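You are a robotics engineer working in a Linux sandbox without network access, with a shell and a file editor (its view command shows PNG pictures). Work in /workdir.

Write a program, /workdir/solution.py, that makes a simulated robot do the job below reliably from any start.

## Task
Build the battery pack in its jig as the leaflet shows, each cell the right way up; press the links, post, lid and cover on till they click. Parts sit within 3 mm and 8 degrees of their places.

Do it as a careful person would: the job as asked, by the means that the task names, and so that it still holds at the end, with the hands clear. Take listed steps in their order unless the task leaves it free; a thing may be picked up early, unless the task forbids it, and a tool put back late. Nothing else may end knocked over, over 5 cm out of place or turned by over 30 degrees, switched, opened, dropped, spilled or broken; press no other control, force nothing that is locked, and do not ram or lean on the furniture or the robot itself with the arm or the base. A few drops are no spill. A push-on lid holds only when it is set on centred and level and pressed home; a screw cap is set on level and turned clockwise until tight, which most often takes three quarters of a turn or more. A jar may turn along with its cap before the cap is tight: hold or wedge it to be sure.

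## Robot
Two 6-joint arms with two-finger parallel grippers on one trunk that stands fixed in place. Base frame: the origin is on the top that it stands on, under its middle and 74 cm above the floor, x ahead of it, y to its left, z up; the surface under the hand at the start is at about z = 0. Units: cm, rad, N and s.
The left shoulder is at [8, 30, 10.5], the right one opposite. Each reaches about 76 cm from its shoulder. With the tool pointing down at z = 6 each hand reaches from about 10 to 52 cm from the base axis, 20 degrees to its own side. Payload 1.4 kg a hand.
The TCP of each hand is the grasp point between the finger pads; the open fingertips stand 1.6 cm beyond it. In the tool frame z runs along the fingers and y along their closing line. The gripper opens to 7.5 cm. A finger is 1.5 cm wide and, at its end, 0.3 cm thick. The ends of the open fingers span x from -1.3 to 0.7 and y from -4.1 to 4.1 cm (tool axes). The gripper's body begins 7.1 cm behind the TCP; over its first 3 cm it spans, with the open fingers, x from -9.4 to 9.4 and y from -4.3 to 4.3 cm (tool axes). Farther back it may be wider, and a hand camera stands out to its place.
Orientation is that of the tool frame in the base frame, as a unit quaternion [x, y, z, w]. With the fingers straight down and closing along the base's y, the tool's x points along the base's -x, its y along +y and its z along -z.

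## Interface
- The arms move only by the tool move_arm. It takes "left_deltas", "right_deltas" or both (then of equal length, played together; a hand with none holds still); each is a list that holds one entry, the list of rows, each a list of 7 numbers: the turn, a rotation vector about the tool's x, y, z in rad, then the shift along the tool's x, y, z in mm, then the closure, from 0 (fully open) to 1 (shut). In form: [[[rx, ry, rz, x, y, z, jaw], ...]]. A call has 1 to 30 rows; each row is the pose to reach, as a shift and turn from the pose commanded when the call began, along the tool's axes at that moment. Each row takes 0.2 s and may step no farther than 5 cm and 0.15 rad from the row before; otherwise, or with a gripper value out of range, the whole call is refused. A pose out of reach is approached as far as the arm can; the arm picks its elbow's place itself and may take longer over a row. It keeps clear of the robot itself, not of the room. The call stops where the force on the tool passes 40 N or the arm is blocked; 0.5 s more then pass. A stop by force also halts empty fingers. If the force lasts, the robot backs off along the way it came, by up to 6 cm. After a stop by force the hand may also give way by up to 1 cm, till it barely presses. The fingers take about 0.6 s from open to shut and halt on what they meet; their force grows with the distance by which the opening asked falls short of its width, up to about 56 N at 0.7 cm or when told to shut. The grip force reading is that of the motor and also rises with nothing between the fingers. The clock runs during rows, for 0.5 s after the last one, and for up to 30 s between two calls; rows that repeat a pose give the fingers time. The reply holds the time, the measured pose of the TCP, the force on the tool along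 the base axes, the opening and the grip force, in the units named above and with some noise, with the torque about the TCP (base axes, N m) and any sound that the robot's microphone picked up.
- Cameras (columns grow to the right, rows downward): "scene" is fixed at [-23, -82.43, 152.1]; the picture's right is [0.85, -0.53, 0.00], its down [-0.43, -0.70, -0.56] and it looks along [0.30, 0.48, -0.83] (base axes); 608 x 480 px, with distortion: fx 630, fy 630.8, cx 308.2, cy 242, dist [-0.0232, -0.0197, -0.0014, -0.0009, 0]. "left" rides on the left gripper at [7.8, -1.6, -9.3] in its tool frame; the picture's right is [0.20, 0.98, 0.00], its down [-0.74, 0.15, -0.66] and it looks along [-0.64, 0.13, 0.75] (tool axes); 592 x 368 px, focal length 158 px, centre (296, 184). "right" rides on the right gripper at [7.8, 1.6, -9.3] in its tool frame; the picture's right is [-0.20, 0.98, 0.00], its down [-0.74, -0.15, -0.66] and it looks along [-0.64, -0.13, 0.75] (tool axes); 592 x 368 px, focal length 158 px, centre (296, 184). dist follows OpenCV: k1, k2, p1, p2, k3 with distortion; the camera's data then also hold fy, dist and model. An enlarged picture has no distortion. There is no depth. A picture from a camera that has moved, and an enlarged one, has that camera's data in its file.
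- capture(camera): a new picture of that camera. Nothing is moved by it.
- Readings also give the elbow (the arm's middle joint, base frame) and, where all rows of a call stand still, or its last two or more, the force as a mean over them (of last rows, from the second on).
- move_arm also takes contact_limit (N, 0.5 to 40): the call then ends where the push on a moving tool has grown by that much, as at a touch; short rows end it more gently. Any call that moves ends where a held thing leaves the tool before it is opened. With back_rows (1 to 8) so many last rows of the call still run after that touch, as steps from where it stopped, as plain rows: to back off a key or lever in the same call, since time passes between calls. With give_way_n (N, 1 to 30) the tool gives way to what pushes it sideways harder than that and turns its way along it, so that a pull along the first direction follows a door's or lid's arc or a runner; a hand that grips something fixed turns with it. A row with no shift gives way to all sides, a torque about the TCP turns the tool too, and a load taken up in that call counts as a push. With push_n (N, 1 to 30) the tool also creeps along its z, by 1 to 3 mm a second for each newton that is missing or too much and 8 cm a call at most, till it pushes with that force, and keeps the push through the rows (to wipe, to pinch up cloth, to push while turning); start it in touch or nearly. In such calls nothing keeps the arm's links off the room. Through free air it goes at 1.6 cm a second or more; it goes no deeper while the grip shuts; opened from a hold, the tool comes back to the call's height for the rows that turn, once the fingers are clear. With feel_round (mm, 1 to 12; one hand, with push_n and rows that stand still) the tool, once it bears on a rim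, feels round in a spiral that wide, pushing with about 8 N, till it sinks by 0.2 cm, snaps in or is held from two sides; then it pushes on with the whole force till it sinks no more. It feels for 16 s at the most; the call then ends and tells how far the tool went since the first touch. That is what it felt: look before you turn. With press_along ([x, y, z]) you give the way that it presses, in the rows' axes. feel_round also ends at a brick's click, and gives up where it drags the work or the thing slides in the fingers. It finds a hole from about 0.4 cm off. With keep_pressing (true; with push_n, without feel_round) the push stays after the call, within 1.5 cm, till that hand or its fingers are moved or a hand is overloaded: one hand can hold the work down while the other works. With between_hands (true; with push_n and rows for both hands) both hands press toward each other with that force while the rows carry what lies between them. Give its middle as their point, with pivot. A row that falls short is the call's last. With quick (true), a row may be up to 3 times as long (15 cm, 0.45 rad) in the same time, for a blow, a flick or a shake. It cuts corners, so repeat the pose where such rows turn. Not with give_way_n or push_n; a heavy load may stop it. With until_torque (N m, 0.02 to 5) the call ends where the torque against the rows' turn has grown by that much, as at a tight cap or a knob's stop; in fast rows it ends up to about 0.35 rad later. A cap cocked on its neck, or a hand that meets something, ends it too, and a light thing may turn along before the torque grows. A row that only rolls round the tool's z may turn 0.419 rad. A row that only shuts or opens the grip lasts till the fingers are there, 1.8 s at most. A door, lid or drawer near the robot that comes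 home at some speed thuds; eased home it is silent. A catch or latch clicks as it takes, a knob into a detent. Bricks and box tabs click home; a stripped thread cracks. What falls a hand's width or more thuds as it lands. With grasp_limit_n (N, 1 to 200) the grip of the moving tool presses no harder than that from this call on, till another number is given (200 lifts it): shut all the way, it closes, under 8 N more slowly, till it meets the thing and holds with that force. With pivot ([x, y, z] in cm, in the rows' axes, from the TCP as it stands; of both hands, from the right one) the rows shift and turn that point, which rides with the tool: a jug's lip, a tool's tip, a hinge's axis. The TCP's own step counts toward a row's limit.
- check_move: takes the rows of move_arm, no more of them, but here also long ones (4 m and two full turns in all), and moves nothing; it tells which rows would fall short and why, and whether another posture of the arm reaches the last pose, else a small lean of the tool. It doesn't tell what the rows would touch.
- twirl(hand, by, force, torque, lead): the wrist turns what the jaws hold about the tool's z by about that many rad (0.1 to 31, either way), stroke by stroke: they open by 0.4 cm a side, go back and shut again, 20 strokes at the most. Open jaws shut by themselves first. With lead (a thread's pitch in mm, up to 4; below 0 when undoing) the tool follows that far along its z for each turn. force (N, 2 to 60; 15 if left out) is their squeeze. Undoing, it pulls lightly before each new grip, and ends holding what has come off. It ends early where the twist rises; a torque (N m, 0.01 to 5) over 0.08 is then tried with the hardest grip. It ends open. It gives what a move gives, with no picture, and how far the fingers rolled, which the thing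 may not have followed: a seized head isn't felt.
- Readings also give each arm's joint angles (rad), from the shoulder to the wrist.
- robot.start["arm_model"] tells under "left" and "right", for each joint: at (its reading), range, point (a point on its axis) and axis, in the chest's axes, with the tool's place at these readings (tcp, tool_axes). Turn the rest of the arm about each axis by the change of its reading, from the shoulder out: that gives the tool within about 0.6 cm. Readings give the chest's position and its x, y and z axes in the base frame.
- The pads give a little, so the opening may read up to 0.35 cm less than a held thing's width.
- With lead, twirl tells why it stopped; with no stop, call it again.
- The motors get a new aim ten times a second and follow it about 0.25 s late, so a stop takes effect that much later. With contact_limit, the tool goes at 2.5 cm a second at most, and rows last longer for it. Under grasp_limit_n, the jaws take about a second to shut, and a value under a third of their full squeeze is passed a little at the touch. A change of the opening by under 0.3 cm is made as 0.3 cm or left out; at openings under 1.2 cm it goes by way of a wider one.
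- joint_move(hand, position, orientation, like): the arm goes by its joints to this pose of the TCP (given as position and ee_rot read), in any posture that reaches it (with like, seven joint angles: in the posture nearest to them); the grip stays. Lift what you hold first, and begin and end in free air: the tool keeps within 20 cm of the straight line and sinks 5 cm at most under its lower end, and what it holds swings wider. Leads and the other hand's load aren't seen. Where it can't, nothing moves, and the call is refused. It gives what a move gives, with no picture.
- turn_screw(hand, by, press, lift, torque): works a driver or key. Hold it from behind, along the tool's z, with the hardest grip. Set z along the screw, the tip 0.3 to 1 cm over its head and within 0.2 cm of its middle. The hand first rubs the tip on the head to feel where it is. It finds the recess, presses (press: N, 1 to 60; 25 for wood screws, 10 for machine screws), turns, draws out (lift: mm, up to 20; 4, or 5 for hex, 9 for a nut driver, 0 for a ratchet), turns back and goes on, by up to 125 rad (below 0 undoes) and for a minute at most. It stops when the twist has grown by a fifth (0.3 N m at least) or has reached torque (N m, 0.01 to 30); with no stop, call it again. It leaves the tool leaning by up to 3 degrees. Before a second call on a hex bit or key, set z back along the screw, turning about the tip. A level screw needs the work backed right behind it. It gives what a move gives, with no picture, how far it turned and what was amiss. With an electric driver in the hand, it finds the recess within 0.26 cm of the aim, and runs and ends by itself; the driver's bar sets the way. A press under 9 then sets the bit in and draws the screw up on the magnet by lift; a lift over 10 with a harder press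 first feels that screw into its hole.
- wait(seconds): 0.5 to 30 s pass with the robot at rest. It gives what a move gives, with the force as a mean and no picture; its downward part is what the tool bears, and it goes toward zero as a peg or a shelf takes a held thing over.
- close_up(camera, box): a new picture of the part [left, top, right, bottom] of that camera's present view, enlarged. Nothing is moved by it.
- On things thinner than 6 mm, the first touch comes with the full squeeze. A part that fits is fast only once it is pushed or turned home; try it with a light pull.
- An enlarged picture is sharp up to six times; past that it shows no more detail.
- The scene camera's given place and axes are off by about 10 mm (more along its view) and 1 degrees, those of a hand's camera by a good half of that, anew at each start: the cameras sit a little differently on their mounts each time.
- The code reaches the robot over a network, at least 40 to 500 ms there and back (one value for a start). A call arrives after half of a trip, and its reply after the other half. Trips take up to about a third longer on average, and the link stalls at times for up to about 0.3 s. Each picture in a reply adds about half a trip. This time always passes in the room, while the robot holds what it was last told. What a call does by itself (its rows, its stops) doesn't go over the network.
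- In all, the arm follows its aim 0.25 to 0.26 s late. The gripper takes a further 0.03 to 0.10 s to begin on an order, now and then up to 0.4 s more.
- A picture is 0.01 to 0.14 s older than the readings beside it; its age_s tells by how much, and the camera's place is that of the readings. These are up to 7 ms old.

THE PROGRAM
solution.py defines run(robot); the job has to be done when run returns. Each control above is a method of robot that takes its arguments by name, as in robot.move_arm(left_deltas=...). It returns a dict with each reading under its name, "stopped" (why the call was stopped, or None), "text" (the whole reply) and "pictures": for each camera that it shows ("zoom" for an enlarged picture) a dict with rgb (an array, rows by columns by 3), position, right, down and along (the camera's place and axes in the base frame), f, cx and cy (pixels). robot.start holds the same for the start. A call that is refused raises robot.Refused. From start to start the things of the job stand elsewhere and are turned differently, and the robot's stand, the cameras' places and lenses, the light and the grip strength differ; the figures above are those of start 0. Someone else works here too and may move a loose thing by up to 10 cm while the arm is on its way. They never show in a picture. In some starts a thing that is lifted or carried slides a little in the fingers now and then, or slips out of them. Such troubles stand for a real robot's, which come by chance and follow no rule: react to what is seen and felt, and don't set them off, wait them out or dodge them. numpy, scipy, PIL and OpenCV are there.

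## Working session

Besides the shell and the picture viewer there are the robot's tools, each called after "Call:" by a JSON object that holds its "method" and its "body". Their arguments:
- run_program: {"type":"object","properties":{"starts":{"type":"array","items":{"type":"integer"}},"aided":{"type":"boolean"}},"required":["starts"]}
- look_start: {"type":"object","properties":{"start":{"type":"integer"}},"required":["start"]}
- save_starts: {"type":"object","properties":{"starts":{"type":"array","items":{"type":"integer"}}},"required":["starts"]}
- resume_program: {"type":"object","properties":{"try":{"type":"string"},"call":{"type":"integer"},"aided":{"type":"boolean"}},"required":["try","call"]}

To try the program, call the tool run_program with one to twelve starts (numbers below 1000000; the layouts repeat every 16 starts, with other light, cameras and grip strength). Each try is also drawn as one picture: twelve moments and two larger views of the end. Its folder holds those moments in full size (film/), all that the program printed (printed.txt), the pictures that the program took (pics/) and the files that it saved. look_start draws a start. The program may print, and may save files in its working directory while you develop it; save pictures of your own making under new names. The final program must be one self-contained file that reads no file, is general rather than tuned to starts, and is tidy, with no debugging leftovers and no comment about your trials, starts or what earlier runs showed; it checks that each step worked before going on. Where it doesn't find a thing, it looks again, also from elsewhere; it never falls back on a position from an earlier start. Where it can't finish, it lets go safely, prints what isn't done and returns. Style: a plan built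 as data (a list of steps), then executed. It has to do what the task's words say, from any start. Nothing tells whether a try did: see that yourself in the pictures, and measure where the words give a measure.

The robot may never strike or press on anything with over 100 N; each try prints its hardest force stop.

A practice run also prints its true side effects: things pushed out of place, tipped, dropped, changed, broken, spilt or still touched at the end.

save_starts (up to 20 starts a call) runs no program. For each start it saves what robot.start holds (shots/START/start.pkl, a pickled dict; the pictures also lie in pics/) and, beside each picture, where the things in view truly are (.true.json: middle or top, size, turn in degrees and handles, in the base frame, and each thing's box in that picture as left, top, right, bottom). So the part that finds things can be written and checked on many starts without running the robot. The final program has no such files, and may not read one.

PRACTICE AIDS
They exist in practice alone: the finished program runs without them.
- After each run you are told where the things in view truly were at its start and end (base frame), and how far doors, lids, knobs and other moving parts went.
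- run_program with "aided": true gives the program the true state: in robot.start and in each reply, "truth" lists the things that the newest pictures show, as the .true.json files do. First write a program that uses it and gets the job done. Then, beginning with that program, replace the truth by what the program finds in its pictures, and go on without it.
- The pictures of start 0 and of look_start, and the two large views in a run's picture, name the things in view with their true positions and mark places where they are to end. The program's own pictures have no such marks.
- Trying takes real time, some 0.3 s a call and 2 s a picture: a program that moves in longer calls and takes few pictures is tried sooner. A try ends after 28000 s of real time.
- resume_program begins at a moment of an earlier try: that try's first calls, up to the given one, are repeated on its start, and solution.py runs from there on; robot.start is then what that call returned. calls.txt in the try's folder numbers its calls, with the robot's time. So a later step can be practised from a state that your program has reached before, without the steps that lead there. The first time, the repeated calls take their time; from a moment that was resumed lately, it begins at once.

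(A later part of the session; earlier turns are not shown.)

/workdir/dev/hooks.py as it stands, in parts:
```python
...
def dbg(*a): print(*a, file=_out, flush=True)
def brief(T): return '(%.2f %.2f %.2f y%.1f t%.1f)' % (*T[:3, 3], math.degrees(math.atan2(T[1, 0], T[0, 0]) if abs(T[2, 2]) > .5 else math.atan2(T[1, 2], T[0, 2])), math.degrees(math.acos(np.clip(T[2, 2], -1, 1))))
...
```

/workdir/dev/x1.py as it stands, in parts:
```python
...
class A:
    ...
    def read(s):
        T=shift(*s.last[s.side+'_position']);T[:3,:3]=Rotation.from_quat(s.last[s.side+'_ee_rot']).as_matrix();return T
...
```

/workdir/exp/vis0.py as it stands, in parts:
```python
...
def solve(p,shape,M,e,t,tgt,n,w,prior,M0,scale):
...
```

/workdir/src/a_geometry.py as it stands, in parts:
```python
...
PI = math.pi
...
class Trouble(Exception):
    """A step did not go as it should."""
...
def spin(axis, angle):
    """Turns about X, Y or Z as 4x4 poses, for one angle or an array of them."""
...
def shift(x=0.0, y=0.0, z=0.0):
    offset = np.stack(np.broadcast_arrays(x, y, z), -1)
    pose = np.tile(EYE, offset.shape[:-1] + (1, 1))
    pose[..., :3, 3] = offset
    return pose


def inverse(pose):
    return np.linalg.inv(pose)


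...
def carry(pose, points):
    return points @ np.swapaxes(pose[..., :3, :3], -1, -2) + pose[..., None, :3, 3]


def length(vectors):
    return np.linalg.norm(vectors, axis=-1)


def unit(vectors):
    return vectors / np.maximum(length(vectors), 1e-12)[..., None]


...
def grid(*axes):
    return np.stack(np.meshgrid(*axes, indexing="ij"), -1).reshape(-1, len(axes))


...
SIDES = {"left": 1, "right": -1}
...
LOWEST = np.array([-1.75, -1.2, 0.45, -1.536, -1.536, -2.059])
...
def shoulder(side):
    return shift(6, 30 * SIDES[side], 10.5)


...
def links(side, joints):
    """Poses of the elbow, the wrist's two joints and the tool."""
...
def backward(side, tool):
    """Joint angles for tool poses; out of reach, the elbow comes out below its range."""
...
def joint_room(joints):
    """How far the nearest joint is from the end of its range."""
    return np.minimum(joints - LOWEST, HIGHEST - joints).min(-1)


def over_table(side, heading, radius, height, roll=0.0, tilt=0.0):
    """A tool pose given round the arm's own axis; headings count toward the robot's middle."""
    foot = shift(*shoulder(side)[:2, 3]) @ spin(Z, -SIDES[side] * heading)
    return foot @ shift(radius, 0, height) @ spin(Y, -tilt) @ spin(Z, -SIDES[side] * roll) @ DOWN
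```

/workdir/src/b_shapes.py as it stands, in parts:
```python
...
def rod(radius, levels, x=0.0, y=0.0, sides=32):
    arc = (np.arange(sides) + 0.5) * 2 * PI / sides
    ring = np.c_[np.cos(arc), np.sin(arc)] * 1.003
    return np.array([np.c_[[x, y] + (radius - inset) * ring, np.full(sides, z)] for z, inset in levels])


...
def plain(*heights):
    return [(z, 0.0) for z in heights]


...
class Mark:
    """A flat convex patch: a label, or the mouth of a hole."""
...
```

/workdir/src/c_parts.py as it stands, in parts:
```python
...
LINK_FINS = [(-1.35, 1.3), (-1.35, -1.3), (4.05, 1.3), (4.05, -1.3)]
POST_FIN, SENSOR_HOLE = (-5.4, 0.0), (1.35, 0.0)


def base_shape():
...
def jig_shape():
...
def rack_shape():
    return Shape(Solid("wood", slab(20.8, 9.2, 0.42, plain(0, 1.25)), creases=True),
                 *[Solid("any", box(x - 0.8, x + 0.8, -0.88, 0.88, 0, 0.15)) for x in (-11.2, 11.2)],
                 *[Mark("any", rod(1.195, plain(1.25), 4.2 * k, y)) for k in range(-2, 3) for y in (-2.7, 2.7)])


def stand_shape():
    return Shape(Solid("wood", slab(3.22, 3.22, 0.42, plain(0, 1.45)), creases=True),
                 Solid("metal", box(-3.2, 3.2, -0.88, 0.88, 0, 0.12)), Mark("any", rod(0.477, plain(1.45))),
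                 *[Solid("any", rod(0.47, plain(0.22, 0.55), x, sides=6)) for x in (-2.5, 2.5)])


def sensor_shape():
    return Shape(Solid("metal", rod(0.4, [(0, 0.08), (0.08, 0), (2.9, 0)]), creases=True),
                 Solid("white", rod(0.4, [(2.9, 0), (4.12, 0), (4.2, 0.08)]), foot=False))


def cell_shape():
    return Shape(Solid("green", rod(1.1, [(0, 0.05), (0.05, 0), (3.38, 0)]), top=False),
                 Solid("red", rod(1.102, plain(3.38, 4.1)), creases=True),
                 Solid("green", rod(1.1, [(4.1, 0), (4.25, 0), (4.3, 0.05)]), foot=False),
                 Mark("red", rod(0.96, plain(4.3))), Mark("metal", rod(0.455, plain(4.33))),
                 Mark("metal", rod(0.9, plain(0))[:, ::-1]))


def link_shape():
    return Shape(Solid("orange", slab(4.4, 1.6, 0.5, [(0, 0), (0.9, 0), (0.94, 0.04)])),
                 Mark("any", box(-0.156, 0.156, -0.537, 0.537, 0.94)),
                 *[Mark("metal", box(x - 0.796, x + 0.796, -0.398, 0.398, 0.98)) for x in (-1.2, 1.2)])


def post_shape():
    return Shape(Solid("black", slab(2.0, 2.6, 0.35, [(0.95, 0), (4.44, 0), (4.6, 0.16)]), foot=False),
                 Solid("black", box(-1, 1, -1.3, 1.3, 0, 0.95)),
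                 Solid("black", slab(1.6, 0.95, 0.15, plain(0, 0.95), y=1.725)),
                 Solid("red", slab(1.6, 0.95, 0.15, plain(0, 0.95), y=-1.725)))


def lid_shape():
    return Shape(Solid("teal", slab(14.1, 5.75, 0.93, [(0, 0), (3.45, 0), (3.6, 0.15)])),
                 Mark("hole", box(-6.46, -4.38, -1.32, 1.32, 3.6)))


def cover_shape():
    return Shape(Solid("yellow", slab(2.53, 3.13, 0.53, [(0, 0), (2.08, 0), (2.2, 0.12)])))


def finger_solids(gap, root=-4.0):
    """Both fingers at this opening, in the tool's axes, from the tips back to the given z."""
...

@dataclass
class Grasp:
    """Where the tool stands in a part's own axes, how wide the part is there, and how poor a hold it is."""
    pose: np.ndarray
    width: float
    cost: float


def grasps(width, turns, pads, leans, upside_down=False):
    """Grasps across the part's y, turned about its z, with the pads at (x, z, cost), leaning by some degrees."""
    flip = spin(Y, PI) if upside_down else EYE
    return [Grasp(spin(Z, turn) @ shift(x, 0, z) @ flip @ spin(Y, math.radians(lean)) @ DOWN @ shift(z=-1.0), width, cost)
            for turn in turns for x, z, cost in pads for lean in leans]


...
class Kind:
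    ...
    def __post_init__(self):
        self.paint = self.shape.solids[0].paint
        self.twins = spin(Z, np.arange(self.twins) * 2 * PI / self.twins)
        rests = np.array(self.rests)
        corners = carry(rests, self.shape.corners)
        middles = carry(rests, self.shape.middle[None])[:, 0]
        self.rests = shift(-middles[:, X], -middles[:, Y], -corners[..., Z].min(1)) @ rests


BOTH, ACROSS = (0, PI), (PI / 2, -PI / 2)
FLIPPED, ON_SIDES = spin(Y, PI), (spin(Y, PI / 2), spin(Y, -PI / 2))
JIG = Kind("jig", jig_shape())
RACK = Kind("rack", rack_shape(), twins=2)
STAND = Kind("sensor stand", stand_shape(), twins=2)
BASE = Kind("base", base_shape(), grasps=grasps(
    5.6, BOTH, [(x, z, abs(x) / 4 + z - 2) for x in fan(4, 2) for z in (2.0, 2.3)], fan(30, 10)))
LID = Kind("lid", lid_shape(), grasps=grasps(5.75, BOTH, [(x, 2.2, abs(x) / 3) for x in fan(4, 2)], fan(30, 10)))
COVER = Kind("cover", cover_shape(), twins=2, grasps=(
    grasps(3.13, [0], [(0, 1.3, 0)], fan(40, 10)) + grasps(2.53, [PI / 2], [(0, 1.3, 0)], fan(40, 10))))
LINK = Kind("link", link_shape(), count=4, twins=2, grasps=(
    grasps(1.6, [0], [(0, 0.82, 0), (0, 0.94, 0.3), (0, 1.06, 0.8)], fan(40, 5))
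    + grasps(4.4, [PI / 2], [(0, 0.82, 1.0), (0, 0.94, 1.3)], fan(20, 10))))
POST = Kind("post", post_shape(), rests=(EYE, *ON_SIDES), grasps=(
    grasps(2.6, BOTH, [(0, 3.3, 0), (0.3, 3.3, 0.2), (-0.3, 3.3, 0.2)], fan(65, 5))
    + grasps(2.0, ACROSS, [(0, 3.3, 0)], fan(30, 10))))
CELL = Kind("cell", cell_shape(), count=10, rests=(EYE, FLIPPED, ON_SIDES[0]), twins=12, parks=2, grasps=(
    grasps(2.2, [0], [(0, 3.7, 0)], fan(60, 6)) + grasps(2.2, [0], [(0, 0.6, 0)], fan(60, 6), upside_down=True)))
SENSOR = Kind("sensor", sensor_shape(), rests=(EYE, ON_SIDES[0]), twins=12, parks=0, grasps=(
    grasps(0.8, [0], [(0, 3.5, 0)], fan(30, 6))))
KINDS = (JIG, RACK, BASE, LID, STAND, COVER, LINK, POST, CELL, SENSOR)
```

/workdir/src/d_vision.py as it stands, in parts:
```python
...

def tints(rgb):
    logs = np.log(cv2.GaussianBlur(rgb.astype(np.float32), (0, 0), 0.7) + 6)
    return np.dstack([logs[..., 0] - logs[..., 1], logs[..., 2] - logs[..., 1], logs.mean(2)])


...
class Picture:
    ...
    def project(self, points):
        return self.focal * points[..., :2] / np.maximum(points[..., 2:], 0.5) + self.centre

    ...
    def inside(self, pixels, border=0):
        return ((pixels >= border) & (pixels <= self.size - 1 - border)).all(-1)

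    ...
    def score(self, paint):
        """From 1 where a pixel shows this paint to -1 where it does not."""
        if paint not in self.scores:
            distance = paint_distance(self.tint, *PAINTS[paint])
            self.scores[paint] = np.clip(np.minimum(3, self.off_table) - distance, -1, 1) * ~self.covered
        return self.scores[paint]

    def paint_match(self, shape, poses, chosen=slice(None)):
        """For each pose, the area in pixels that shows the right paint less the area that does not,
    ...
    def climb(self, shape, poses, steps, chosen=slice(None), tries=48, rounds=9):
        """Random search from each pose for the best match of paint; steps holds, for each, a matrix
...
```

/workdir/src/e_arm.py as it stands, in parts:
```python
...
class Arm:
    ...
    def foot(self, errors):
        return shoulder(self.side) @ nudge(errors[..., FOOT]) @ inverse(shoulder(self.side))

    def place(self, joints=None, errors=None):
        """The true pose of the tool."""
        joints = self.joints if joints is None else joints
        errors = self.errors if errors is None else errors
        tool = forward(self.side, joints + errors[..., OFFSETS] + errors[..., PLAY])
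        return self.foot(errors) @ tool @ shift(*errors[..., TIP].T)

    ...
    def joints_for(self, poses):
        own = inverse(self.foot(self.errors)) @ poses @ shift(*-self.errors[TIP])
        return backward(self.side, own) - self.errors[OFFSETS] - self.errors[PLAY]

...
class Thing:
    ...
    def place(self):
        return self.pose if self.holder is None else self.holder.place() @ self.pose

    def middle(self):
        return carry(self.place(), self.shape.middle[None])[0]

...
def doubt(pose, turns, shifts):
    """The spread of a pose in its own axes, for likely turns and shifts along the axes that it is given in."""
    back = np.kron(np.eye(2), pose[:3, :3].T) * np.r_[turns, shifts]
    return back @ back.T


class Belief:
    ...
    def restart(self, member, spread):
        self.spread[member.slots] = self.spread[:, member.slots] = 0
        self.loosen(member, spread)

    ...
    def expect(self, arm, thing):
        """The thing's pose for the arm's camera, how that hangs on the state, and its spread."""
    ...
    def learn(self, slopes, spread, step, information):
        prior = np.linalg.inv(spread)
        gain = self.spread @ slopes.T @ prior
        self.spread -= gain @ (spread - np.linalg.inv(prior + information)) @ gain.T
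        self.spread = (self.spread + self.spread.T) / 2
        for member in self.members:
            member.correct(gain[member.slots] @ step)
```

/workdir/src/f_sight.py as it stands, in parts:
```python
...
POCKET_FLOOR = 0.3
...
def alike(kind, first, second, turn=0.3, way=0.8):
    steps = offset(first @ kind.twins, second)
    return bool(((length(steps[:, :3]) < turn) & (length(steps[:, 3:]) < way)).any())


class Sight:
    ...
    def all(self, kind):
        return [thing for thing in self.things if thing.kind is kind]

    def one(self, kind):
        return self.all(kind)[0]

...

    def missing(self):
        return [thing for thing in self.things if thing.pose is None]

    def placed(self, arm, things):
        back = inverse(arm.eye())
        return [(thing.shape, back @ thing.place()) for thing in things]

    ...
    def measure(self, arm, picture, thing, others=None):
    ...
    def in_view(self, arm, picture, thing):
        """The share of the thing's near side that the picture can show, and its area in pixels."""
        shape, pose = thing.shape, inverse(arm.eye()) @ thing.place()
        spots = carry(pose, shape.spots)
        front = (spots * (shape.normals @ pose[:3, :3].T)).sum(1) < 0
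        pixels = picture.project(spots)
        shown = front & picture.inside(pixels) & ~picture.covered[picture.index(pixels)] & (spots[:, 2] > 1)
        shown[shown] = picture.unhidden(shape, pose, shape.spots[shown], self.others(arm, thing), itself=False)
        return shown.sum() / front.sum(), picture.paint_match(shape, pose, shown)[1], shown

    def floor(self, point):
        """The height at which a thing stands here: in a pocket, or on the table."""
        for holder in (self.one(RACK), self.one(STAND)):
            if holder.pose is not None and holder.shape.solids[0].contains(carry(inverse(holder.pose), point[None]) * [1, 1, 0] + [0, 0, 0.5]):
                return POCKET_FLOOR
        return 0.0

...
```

View /workdir/tmp/a.png

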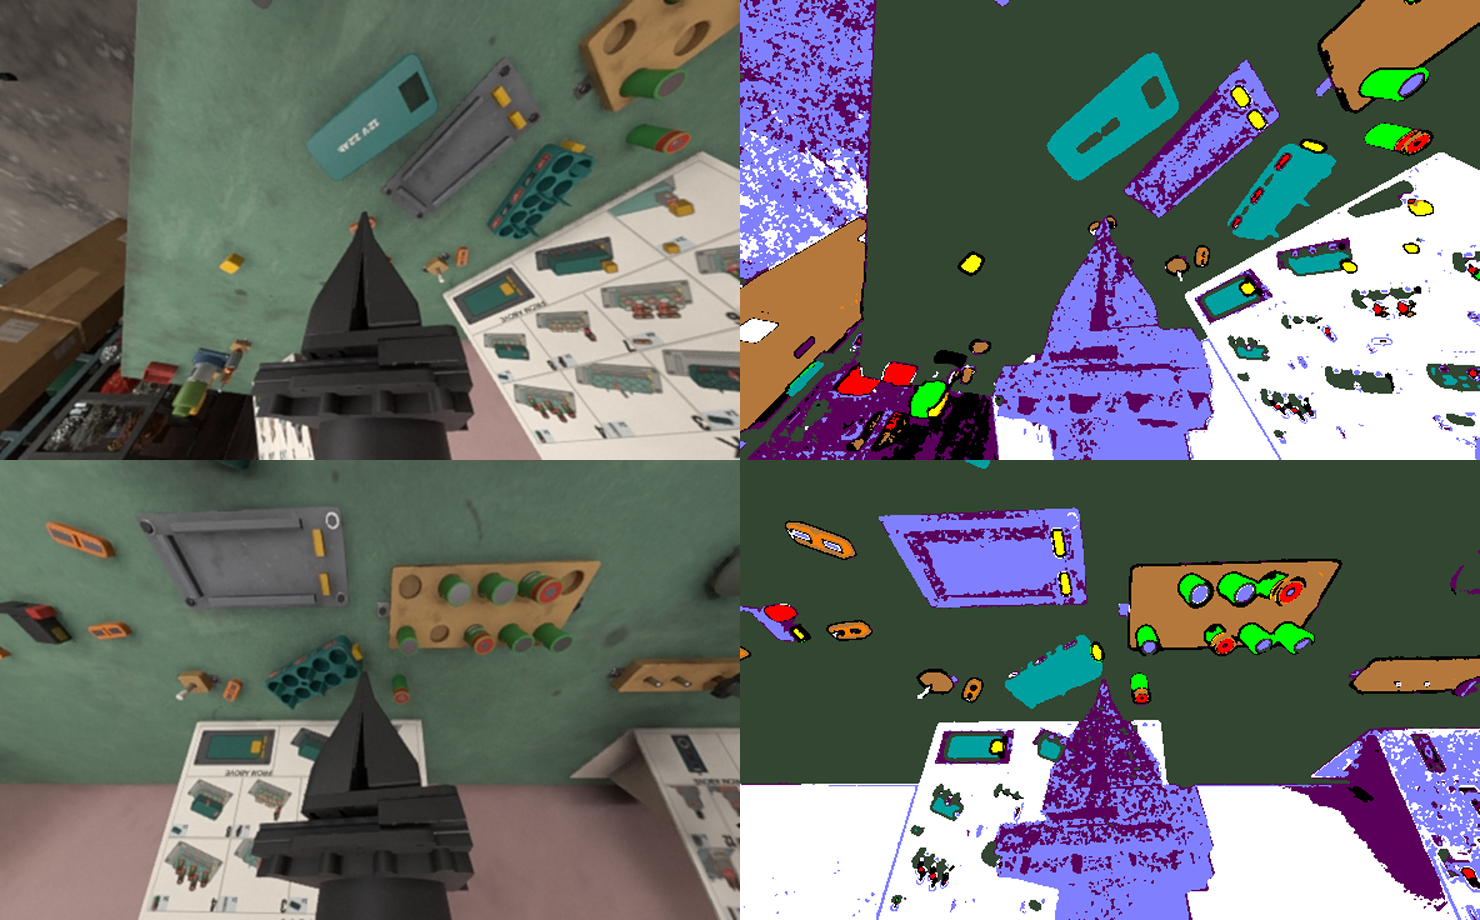

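```bash
cd /workdir; python3 - <<'E'
import re
s=open('src/f_sight.py').read()
i=s.index("    def floor(self, point):")
s=s[:i]+'''    def pockets(self, kind):
        """The floors of the pockets in which such things are laid out."""
        holder = self.one(RACK if kind is CELL else STAND)
        if kind not in (CELL, SENSOR) or holder.pose is None:
            return np.zeros((0, 3))
        return carry(holder.pose, np.array([[x, y, POCKET_FLOOR] for x, y in (POCKETS if kind is CELL else [(0, 0)])]))

    def guesses(self, arm, picture, kind, starts, slack):
        """The likeliest poses near these for a thing not yet known, going by paint alone."""
        eye, some = arm.eye(), slice(None, None, 2)
        steps = np.array([np.kron(np.eye(2), pose[:3, :3].T) * [0, 0, 0.25, slack, slack, 0] for pose in starts])
        poses, matches = picture.climb(kind.shape, inverse(eye) @ starts, steps, some, 24, 7)
        shares = matches / np.maximum(picture.paint_match(kind.shape, poses, some)[1], 1)
        found = []
        for index in np.argsort(-shares * np.abs(matches) ** 0.5):
            pose = eye @ poses[index]
            if shares[index] > 0.1 and len(found) < 3 and not any(alike(kind, pose, other) for other in found):
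                found += [] if self.taken(arm, kind, pose) else [pose]
        return found

    def taken(self, arm, kind, pose):
        """Whether a known thing could be the one that the arm sees at this pose."""
        for other in self.known():
            if other.kind is kind:
                away = carry(inverse(other.place()) @ pose, kind.shape.middle[None])[0] - kind.shape.middle
                if away @ np.linalg.solve(self.belief.expect(arm, other)[2][3:, 3:] + 0.25 * np.eye(3), away) < 10:
                    return True
        return False

    def lay(self, thing, pose):
        thing.pose, thing.holder = pose, None
        self.belief.restart(thing, doubt(pose, (0.004, 0.004, 0.12), (0.5, 0.5, 0.03)))

    def identify(self, arm, picture, thing, starts, slack):
        """Tries to make out a missing thing about one of these poses; tells whether it did."""
        tried = []
        for pose in self.guesses(arm, picture, thing.kind, starts, slack):
            self.lay(thing, pose)
            sighting = self.measure(arm, picture, thing)
            if sighting.good and self.in_view(arm, picture, thing)[0] > 0.45:
                tried.append((sighting, pose))
        thing.pose = None
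        if tried:
            sighting, pose = max(tried, key=lambda one: one[0].merit)
            if not self.taken(arm, thing.kind, arm.eye() @ sighting.pose):
                self.lay(thing, pose)
                self.belief.learn(*sighting.evidence)
        return thing.pose is not None

    def blobs(self, arm, picture, kind, paints):
        """Points on the table for each patch of these paints that could be such a thing and that
        no known thing explains, nearest first."""
        plain_paint = kind.paint in ("steel", "black", "metal")
        alike_things = [thing for thing in self.known() if plain_paint or set(paints) & set(thing.shape.paints)]
        grow = 1 + picture.focal / 100
        explained = picture.mask([(shape.solids, pose) for shape, pose in self.placed(arm, alike_things)], grow)
        mask = np.uint8(np.any([picture.score(paint) > 0 for paint in paints], 0) & ~explained)
        count, labels, stats, _ = cv2.connectedComponentsWithStats(cv2.morphologyEx(mask, cv2.MORPH_CLOSE, disc(1)))
        eye, found = arm.eye(), []
        for label in np.flatnonzero(stats[1:, cv2.CC_STAT_AREA] > picture.focal ** 2 / 2500) + 1:
            patch = np.uint8(labels == label)
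            rays = picture.rays(np.argwhere(patch)[:, ::-1]) @ eye[:3, :3].T
            if (unit(rays)[:, Z] > -0.3).any():
                continue
            depths = (kind.shape.middle[Z] * 1.3 - eye[Z, 3]) / rays[:, Z]
            points = eye[:3, 3] + rays * depths[:, None]
            size = ((depths / picture.focal) ** 2 / length(rays)).sum() / (kind.shape.spot_area * len(kind.shape.spots))
            rim = (cv2.dilate(patch, disc(grow + 3)) > cv2.dilate(patch, disc(grow))) & ~picture.covered
            on_table = ((picture.off_table < 3) | (picture.score("wood") > 0) | explained)[rim].sum() / max(rim.sum(), 1)
            if 0.05 < size < (2 if kind is CELL else 0.7) and on_table > 0.35 and length(points.mean(0) - eye[:3, 3]) < 56:
                found.append(points)
        return sorted(found, key=lambda points: length(points.mean(0) - eye[:3, 3]))

    def find_all(self, arm, picture, kind):
        """Makes out the missing things of a kind that a close picture shows."""
        eye = arm.eye()
        for pocket in sorted(self.pockets(kind), key=lambda point: length(point - eye[:3, 3])):
            starts = shift(*pocket) @ kind.rests[:-1]
            shown = picture.inside(picture.project(carry(inverse(eye) @ starts[0], kind.shape.corners))).all()
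            if shown and self.missing(kind) and not self.taken(arm, kind, starts[0]):
                self.identify(arm, picture, self.missing(kind)[0], starts, 0.15)
        for points in self.blobs(arm, picture, kind, kind.clues[:1]):
            in_rack = length(self.pockets(kind)[:, :2] - points.mean(0)[:2]).min(initial=9) < 2
            if self.missing(kind) and not in_rack:
                starts = shift(*points.mean(0)[:2]) @ kind.lies
                self.identify(arm, picture, self.missing(kind)[0], starts, 0.5 + 0.1 * kind.shape.radius)

    def discover(self, arm, picture):
        """Takes a close look at whatever in a whole picture could be a missing thing."""
        for kind in KINDS:
            spots = []
            for _ in range(6):
                blobs = self.blobs(arm, picture, kind, kind.clues) if self.missing(kind) else []
                blobs = [points for points in blobs if all(length(points.mean(0) - spot) > 2 for spot in spots)]
                if not blobs:
                    break
                spots.append(blobs[0].mean(0))
                margin = grid([-1, 1], [-1, 1], [-1, 1]) * (1.2 + 0.1 * kind.shape.radius)
                close = self.picture(arm, (blobs[0][:, None] + margin).reshape(-1, 3))
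                for wanted in (kind, CELL, SENSOR)[:3 if kind in (RACK, STAND) else 1]:
                    self.find_all(arm, close, wanted)
'''
s=s.replace('''    def missing(self):
        return [thing for thing in self.things if thing.pose is None]''','''    def missing(self, kind):
        return [thing for thing in self.all(kind) if thing.pose is None]''')
s=s.replace('''        """The share of the thing's near side that the picture can show, and its area in pixels."""''','''        """The share of the thing's near side that the picture can show, and how well its paint matches there."""''')
s=s.replace('''        return shown.sum() / front.sum(), picture.paint_match(shape, pose, shown)[1], shown''','''        match, whole = picture.paint_match(shape, pose, shown)
        return shown.sum() / front.sum(), match / max(whole, 1)''')
open('src/f_sight.py','w').write(s)

s=open('src/c_parts.py').read()
s=s.replace('''POST_FIN, SENSOR_HOLE = (-5.4, 0.0), (1.35, 0.0)
''','''POST_FIN, SENSOR_HOLE = (-5.4, 0.0), (1.35, 0.0)
POCKETS = [(4.2 * column, y) for column in range(-2, 3) for y in (-2.7, 2.7)]
''')
s=s.replace('''*[Mark("any", rod(1.195, plain(1.25), 4.2 * k, y)) for k in range(-2, 3) for y in (-2.7, 2.7)])''','''*[Mark("any", rod(1.195, plain(1.25), *at)) for at in POCKETS])''')
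s=s.replace('''@dataclass
class Kind:
    """A sort of thing: the ways it lies on a table, the turns about its z that leave it the same,
    and the grasps that hold it. The first few rests (parks) will do for setting it down."""
    name: str
    shape: Shape
''','''@dataclass(eq=False)
class Kind:
    """A sort of thing: the paints that give it away, the ways it rests on a table, the turns about its z that
    leave it the same, and the grasps that hold it. The first few rests (parks) will do for setting it down."""
    name: str
    shape: Shape
    clues: tuple = ()
''')
s=s.replace('''        self.rests = shift(-middles[:, X], -middles[:, Y], -corners[..., Z].min(1)) @ rests
''','''        self.rests = shift(-middles[:, X], -middles[:, Y], -corners[..., Z].min(1)) @ rests
        self.lies = np.concatenate([self.turned(rest) for rest in self.rests])

    def turned(self, rest):
        """A rest at each heading that looks different, in steps of 30 degrees."""
        count = 12 // len(self.twins) if abs(rest[Z, Z]) > 0.5 else 12
        return spin(Z, np.arange(count) * PI / 6) @ rest
''')
for a,b in (('Kind("jig", jig_shape())','Kind("jig", jig_shape(), ("steel",))'),('rack_shape(), twins','rack_shape(), ("wood",), twins'),('stand_shape(), twins','stand_shape(), ("wood",), twins'),
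 ('base_shape(), grasps','base_shape(), ("teal",), grasps'),('lid_shape(), grasps=grasps(5.75','lid_shape(), ("teal",), grasps=grasps(\n    5.75'),('cover_shape(), twins','cover_shape(), ("yellow",), twins'),
 ('link_shape(), count','link_shape(), ("orange", "wood"), count'),('post_shape(), rests','post_shape(), ("black",), rests'),('cell_shape(), count','cell_shape(), ("green",), count'),('sensor_shape(), rests','sensor_shape(), ("white",), rests')):
    assert a in s,a
    s=s.replace(a,b)
open('src/c_parts.py','w').write(s)

s=open('src/d_vision.py').read()
s=s.replace('''def tints(rgb):''','''def disc(radius):
    return cv2.getStructuringElement(cv2.MORPH_ELLIPSE, (2 * int(radius) + 1,) * 2)


def tints(rgb):''')
open('src/d_vision.py','w').write(s)
E
cat > src/g_ground.py <<'E'


# ---------------------------------------------------------------- free space

CORNER, EXTENT = np.array([-15, -100]), (95, 200)
SQUARES = grid(*map(np.arange, EXTENT)) + CORNER + 0.5
TALL, LOW = 25, 6
TUCKED_RADIUS, TUCKED_HEIGHT = 22, 17
FINE, NEAR, WIDE = range(3)


class Ground:
    """How high unknown things may stand on each square of the table: no higher than where a camera saw past."""

    def __init__(self):
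        self.heights = np.full(len(SQUARES), TALL)
        self.pictures = []
        for side in SIDES:
            self.heights[length(SQUARES - shoulder(side)[:2, 3]) < TUCKED_RADIUS + 11] = TUCKED_HEIGHT - 6

    def carve(self, things):
        for arm, joints, picture in self.pictures:
            eye = arm.eye(joints)
            table = cv2.medianBlur(np.uint8(picture.off_table < 3), 5) > 0
            known = picture.mask([(thing.shape.solids, inverse(eye) @ thing.place()) for thing in things], 4)
            bare, low = (cv2.erode(np.uint8(mask & ~picture.covered), disc(2)) > 0 for mask in (table, table | known))
            for level in range(0, TALL, 3):
                points = carry(inverse(eye), np.c_[SQUARES, np.full(len(SQUARES), level)])
                pixels = picture.project(points)
                shown = picture.inside(pixels) & (points[:, Z] > 1) & (eye[Z, 3] - level > 0.3 * length(points))
                free = shown & (bare if level < LOW else low)[picture.index(pixels)]
                self.heights[free] = np.minimum(self.heights[free], level)
        self.pictures = []


class Relief:
    """The heights of all that stands on the table, by the millimetre, grown by a fine, a near and a wide margin."""

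    def __init__(self, ground, things):
        ground.carve(things)
        self.bare = cv2.erode(np.uint8(ground.heights == 0).reshape(EXTENT), disc(3)).ravel() > 0
        unknown = np.uint8(ground.heights * (ground.heights > LOW)).reshape(EXTENT)
        bodies = [carry(thing.place(), solid.corners) for thing in things for solid in thing.shape.solids]
        bodies += [rod(6, plain(TALL), *at)[0] for at in ((0, 0), *(shoulder(side)[:2, 3] for side in SIDES))]
        layer = np.zeros(np.multiply(EXTENT, 10), np.uint8)
        for corners in sorted(bodies, key=lambda corners: corners[:, Z].max()):
            hull = cv2.convexHull(np.int32((corners[:, :2] - CORNER) * 10)[:, ::-1].copy())
            cv2.fillConvexPoly(layer, hull, round(10 * corners[:, Z].max()))
        layer, self.layers = np.maximum(layer, np.kron(unknown, np.full((10, 10), 10, np.uint8))), []
        for margin in (1, 4, 10):
            layer = cv2.dilate(layer, disc(margin))
            self.layers.append(layer)

    def room(self, points, margin):
        """How far the lowest of some points stays above what is under it."""
        layer = self.layers[margin]
        index = np.clip(((points[..., :2] - CORNER) * 10).astype(int), 0, np.subtract(layer.shape, 1))
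        return (points[..., Z] - layer[index[..., 0], index[..., 1]] / 10).min(-1)


def finger_points():
    shares = np.linspace(0, 1, 4)[:, None, None]
    rings = np.concatenate([low + shares * (high - low) for low, high in (one.outlines for one in finger_solids(1, -6.3))])
    return np.concatenate([rings.reshape(-1, 3)] + [
        rings[:, side] + share * (rings[:, side + 1] - rings[:, side]) for side in (0, 2) for share in (0.25, 0.5, 0.75)])


FINGER_POINTS = finger_points()
BODY_POINTS = np.r_[grid(np.linspace(-9.4, 0.9, 7), np.linspace(-4.3, 4.3, 5), [-6.3]),
                    grid([-9.4, -4.4, 0.9], [-4.3, 0, 4.3], [-9, -12, -16]),
                    grid([4, 7.3, 9.7], [-2.9, 0, 2.9], [-9.6, -12.5])]


def hand_points(arm, joints, gaps):
    """Points on the fingers, and on the gripper's body, the camera and the wrist."""
    tools, gaps = arm.place(joints), np.reshape(gaps, (-1, 1, 1))
    fingers = FINGER_POINTS + np.sign(FINGER_POINTS) * [0, 1, 0] * (gaps - 1) / 2
    body = BODY_POINTS + np.sign(BODY_POINTS) * [0, 1, 0] * np.maximum(gaps / 2 - 1.3, 0) * (BODY_POINTS[:, Z:] > -7)
    elbow, pitch, wrist = (pose[:, :3, 3] for pose in arm.foot(arm.errors) @ np.array(links(arm.side, joints)[:3]))
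    forearm = np.stack([wrist, pitch, 0.7 * pitch + 0.3 * elbow], 1) - [0, 0, 3.5]
    forearm[..., Z] += TALL * (forearm[..., Z] > TUCKED_HEIGHT + 4)
    return carry(tools, fingers), np.concatenate([carry(tools, body), forearm], 1)
E
cat > src/h_planner.py <<'E'


# ---------------------------------------------------------------- planning

OPEN_TO_TAKE, OPEN_TO_LEAVE = 1.5, 0.6
RETREAT = 3.0
STOP_COST = 5.0


@dataclass
class Goal:
    """Where a part is to end, and how far above that it may be let go."""
    pose: np.ndarray
    drops: tuple = (0.0,)


@dataclass
class Move:
    """An arm's next errand: to take a thing, or to leave it at a pose (final, or a stop on the way)."""
    arm: Arm
    thing: Thing
    grasp: Grasp
    tool: np.ndarray
    target: np.ndarray = None
    drop: float = 0.0
    final: bool = False


def raised(arm, joints, height):
    """The same posture with the shoulder lifted till the tool is that high."""
    postures = joints - np.outer(np.arange(0, min(1.0, joints[1] - LOWEST[1] - 0.1), 0.01), np.eye(6)[1])
    high = arm.place(postures)[:, Z, 3] >= height
    return postures[high.argmax() if high.any() else -1]


def tucked(arm, heading):
    return backward(arm.side, over_table(arm.side, heading, TUCKED_RADIUS, TUCKED_HEIGHT))


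def heading_of(arm, joints):
    return float(np.clip(-SIDES[arm.side] * joints[0], -1.3, 1.25))


class Planner:
    """Chooses arms, grasps, stops and routes for the bench as it is known just now."""

    def __init__(self, arms, relief):
        self.arms, self.relief = arms, relief

    def tool_costs(self, arm, tools, gaps, lift):
        """How awkward each tool pose is, coming down from that far above; infinite where it will not do."""
        joints = arm.joints_for(np.stack([tools, shift(z=lift) @ tools]))
        room = joint_room(joints).min(0)
        some = (room > 0.07) & (np.abs(tools[..., Z, Y]) < 0.12)
        costs = np.full(room.shape, np.inf)
        if some.any():
            fingers, body = hand_points(arm, joints[0][some], np.broadcast_to(gaps, room.shape)[some])
            clear = (self.relief.room(fingers, FINE) > 0.12) & (self.relief.room(body, NEAR) > 0.8)
            costs[some] = (np.where(clear, 0, np.inf) + 0.7 * (self.relief.room(fingers, NEAR) < 0.12)
                           + np.clip(2.3 - self.relief.room(body, WIDE), 0, 2)
                           + 40 * np.maximum(0.3 - room[some], 0) ** 2 + 4 * (1 + tools[some][:, Z, Z]))
        return costs

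    def hold_costs(self, holds, kind, poses, opening, lift):
        """For each pose of a part and each hold (an arm and a grasp): the least cost, and the tool's pose for it."""
        costs, tools = [], []
        for arm, some in itertools.groupby(holds, key=lambda hold: hold[0]):
            chosen = [grasp for _, grasp in some]
            options = poses[:, None, None] @ kind.twins[:, None] @ np.array([grasp.pose for grasp in chosen])
            each = self.tool_costs(arm, options, np.array([grasp.width for grasp in chosen]) + opening, lift)
            costs.append(each.min(1))
            tools.append(np.take_along_axis(options, each.argmin(1)[:, None, :, None, None], 1)[:, 0])
        return np.concatenate(costs, 1), np.concatenate(tools, 1)

    def hover(self, kind, pose):
        """How far above this pose a part is clear of all around it."""
        return max(0.9 - self.relief.room(carry(pose, np.r_[kind.shape.corners, kind.shape.spots]) * [1, 1, 0], NEAR)
                   - carry(pose, kind.shape.corners)[:, Z].min(), 1.2)

    def stops(self, kind):
        """Groups of poses on free table at which a part can be set down, one group for each spot."""
        axes = np.array([shoulder(side)[:2, 3] for side in SIDES])
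        reach = length(SQUARES[:, None] - axes)
        spots = SQUARES[self.relief.bare & (reach.min(1) < 48) & (reach.min(1) > 16) & (SQUARES[:, X] > 9)]
        around = grid(*[np.linspace(-1, 1, 13)] * 2, [0])
        around = around[length(around) <= 1] * (length(kind.shape.corners - kind.shape.middle).max() + 0.5)
        spots = spots[self.relief.room(np.c_[spots, np.zeros(len(spots))][:, None] + around, WIDE) == 0]
        lies = np.concatenate([kind.turned(rest) for rest in kind.rests[:max(kind.parks, 1)]])
        while len(spots):
            spot = spots[np.argmin(length(spots[:, None] - axes).max(1))]
            spots = spots[length(spots - spot) > (6 if len(lies) > 2 else 3.5)]
            yield shift(*spot) @ lies

    def next_move(self, things, goal):
        """The first move on the cheapest way for one of these like things to the goal."""
        kind, held = things[0].kind, isinstance(things[0].holder, Arm)
        holds = [(arm, grasp) for arm in self.arms for grasp in kind.grasps]
        if held:
            arm = things[0].holder
            holds.append((arm, Grasp(inverse(things[0].pose), arm.width, 0)))
            taking, take_tools = np.r_[[np.inf] * (len(holds) - 1), 0][None], None
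        else:
            places = np.array([thing.place() for thing in things])
            taking, take_tools = self.hold_costs(holds, kind, places, OPEN_TO_TAKE, RETREAT)
        own = np.array([grasp.cost for _, grasp in holds])
        lift = max(self.hover(kind, goal.pose) - min(goal.drops), RETREAT)
        ends = [self.hold_costs(holds, kind, shift(z=[drop]) @ goal.pose, OPEN_TO_LEAVE, max(lift - drop, RETREAT))
                for drop in goal.drops]
        ending = np.concatenate([costs + drop for (costs, _), drop in zip(ends, goal.drops)])
        to_go = ending.min(0)
        if (taking + own + to_go).min() > STOP_COST + 1:
            groups = list(self.stops(kind))
            if not groups:
                raise Trouble("there is no room on the table")
            stops = np.concatenate(groups)
            stopping = np.concatenate([self.hold_costs(holds, kind, group, OPEN_TO_TAKE, RETREAT)[0] for group in groups])
            regrasps = np.where(np.arange(len(holds)) < len(holds) - held, own, np.inf)
            for _ in range(3):
                by_stop = stopping + STOP_COST + (stopping + regrasps + to_go).min(1, keepdims=True)
                to_go = np.minimum(to_go, by_stop.min(0))
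        totals = taking + own + to_go
        which, hold = np.unravel_index(totals.argmin(), totals.shape)
        if not np.isfinite(totals.min()):
            raise Trouble(f"no arm can bring the {kind.name} to its place")
        arm, grasp = holds[hold]
        if not held:
            return Move(arm, things[which], grasp, take_tools[which, hold])
        if ending[:, hold].min() == to_go[hold]:
            end = ending[:, hold].argmin()
            return Move(arm, things[0], grasp, ends[end][1][0, hold], goal.pose, goal.drops[end], True)
        stop = stops[by_stop[:, hold].argmin()]
        return Move(arm, things[0], grasp, self.hold_costs([holds[hold]], kind, stop[None], OPEN_TO_TAKE, RETREAT)[1][0, 0], stop)

    def leg_room(self, arm, start, end, margin):
        joints = start + np.linspace(0, 1, int(np.abs(end - start).max() / 0.025) + 2)[:, None] * (end - start)
        points = list(hand_points(arm, joints, arm.gap))
        if arm.held:
            points.append(carry(arm.place(joints) @ arm.held.pose, arm.held.shape.corners))
        return min(self.relief.room(some, margin).min() for some in points)

    def route(self, arm, end):
        """Stations from where the arm is to a posture: up, across and down, or else drawn in close to its own axis."""
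        start, routes = arm.aim, []
        for height in (0, 11, 14, 17, 21):
            first, last = raised(arm, start, height), raised(arm, end, height)
            routes.append([first, last])
        for height in (14, 17):
            first, last = raised(arm, start, height), raised(arm, end, height)
            routes.append([first, *(tucked(arm, heading_of(arm, joints)) for joints in (first, last)), last])
        rooms = [min(self.leg_room(arm, one, other, WIDE) for one, other in zip(stations, stations[1:]))
                 for stations in routes]
        best = np.argmax(np.minimum(rooms, 2))
        if rooms[best] < 0.5:
            raise Trouble("the way is blocked")
        stations = [start, *routes[best], end]
        return [one for before, one in zip(stations, stations[1:]) if np.abs(one - before).max() > 1e-6] or [end]
E
cat > dev/x3.py <<'E'
def run(robot):
    w=Builder(robot);t0=time.process_time()
    w.begin()
    for t in w.known(): dbg(t.kind.name,brief(t.place()),t.middle())
    save(w,'state.pkl')
    print('missing',[t.kind.name for t in w.things if t.pose is None],'cpu %.1f'%(time.process_time()-t0))
E
```

```text
(no output)
```

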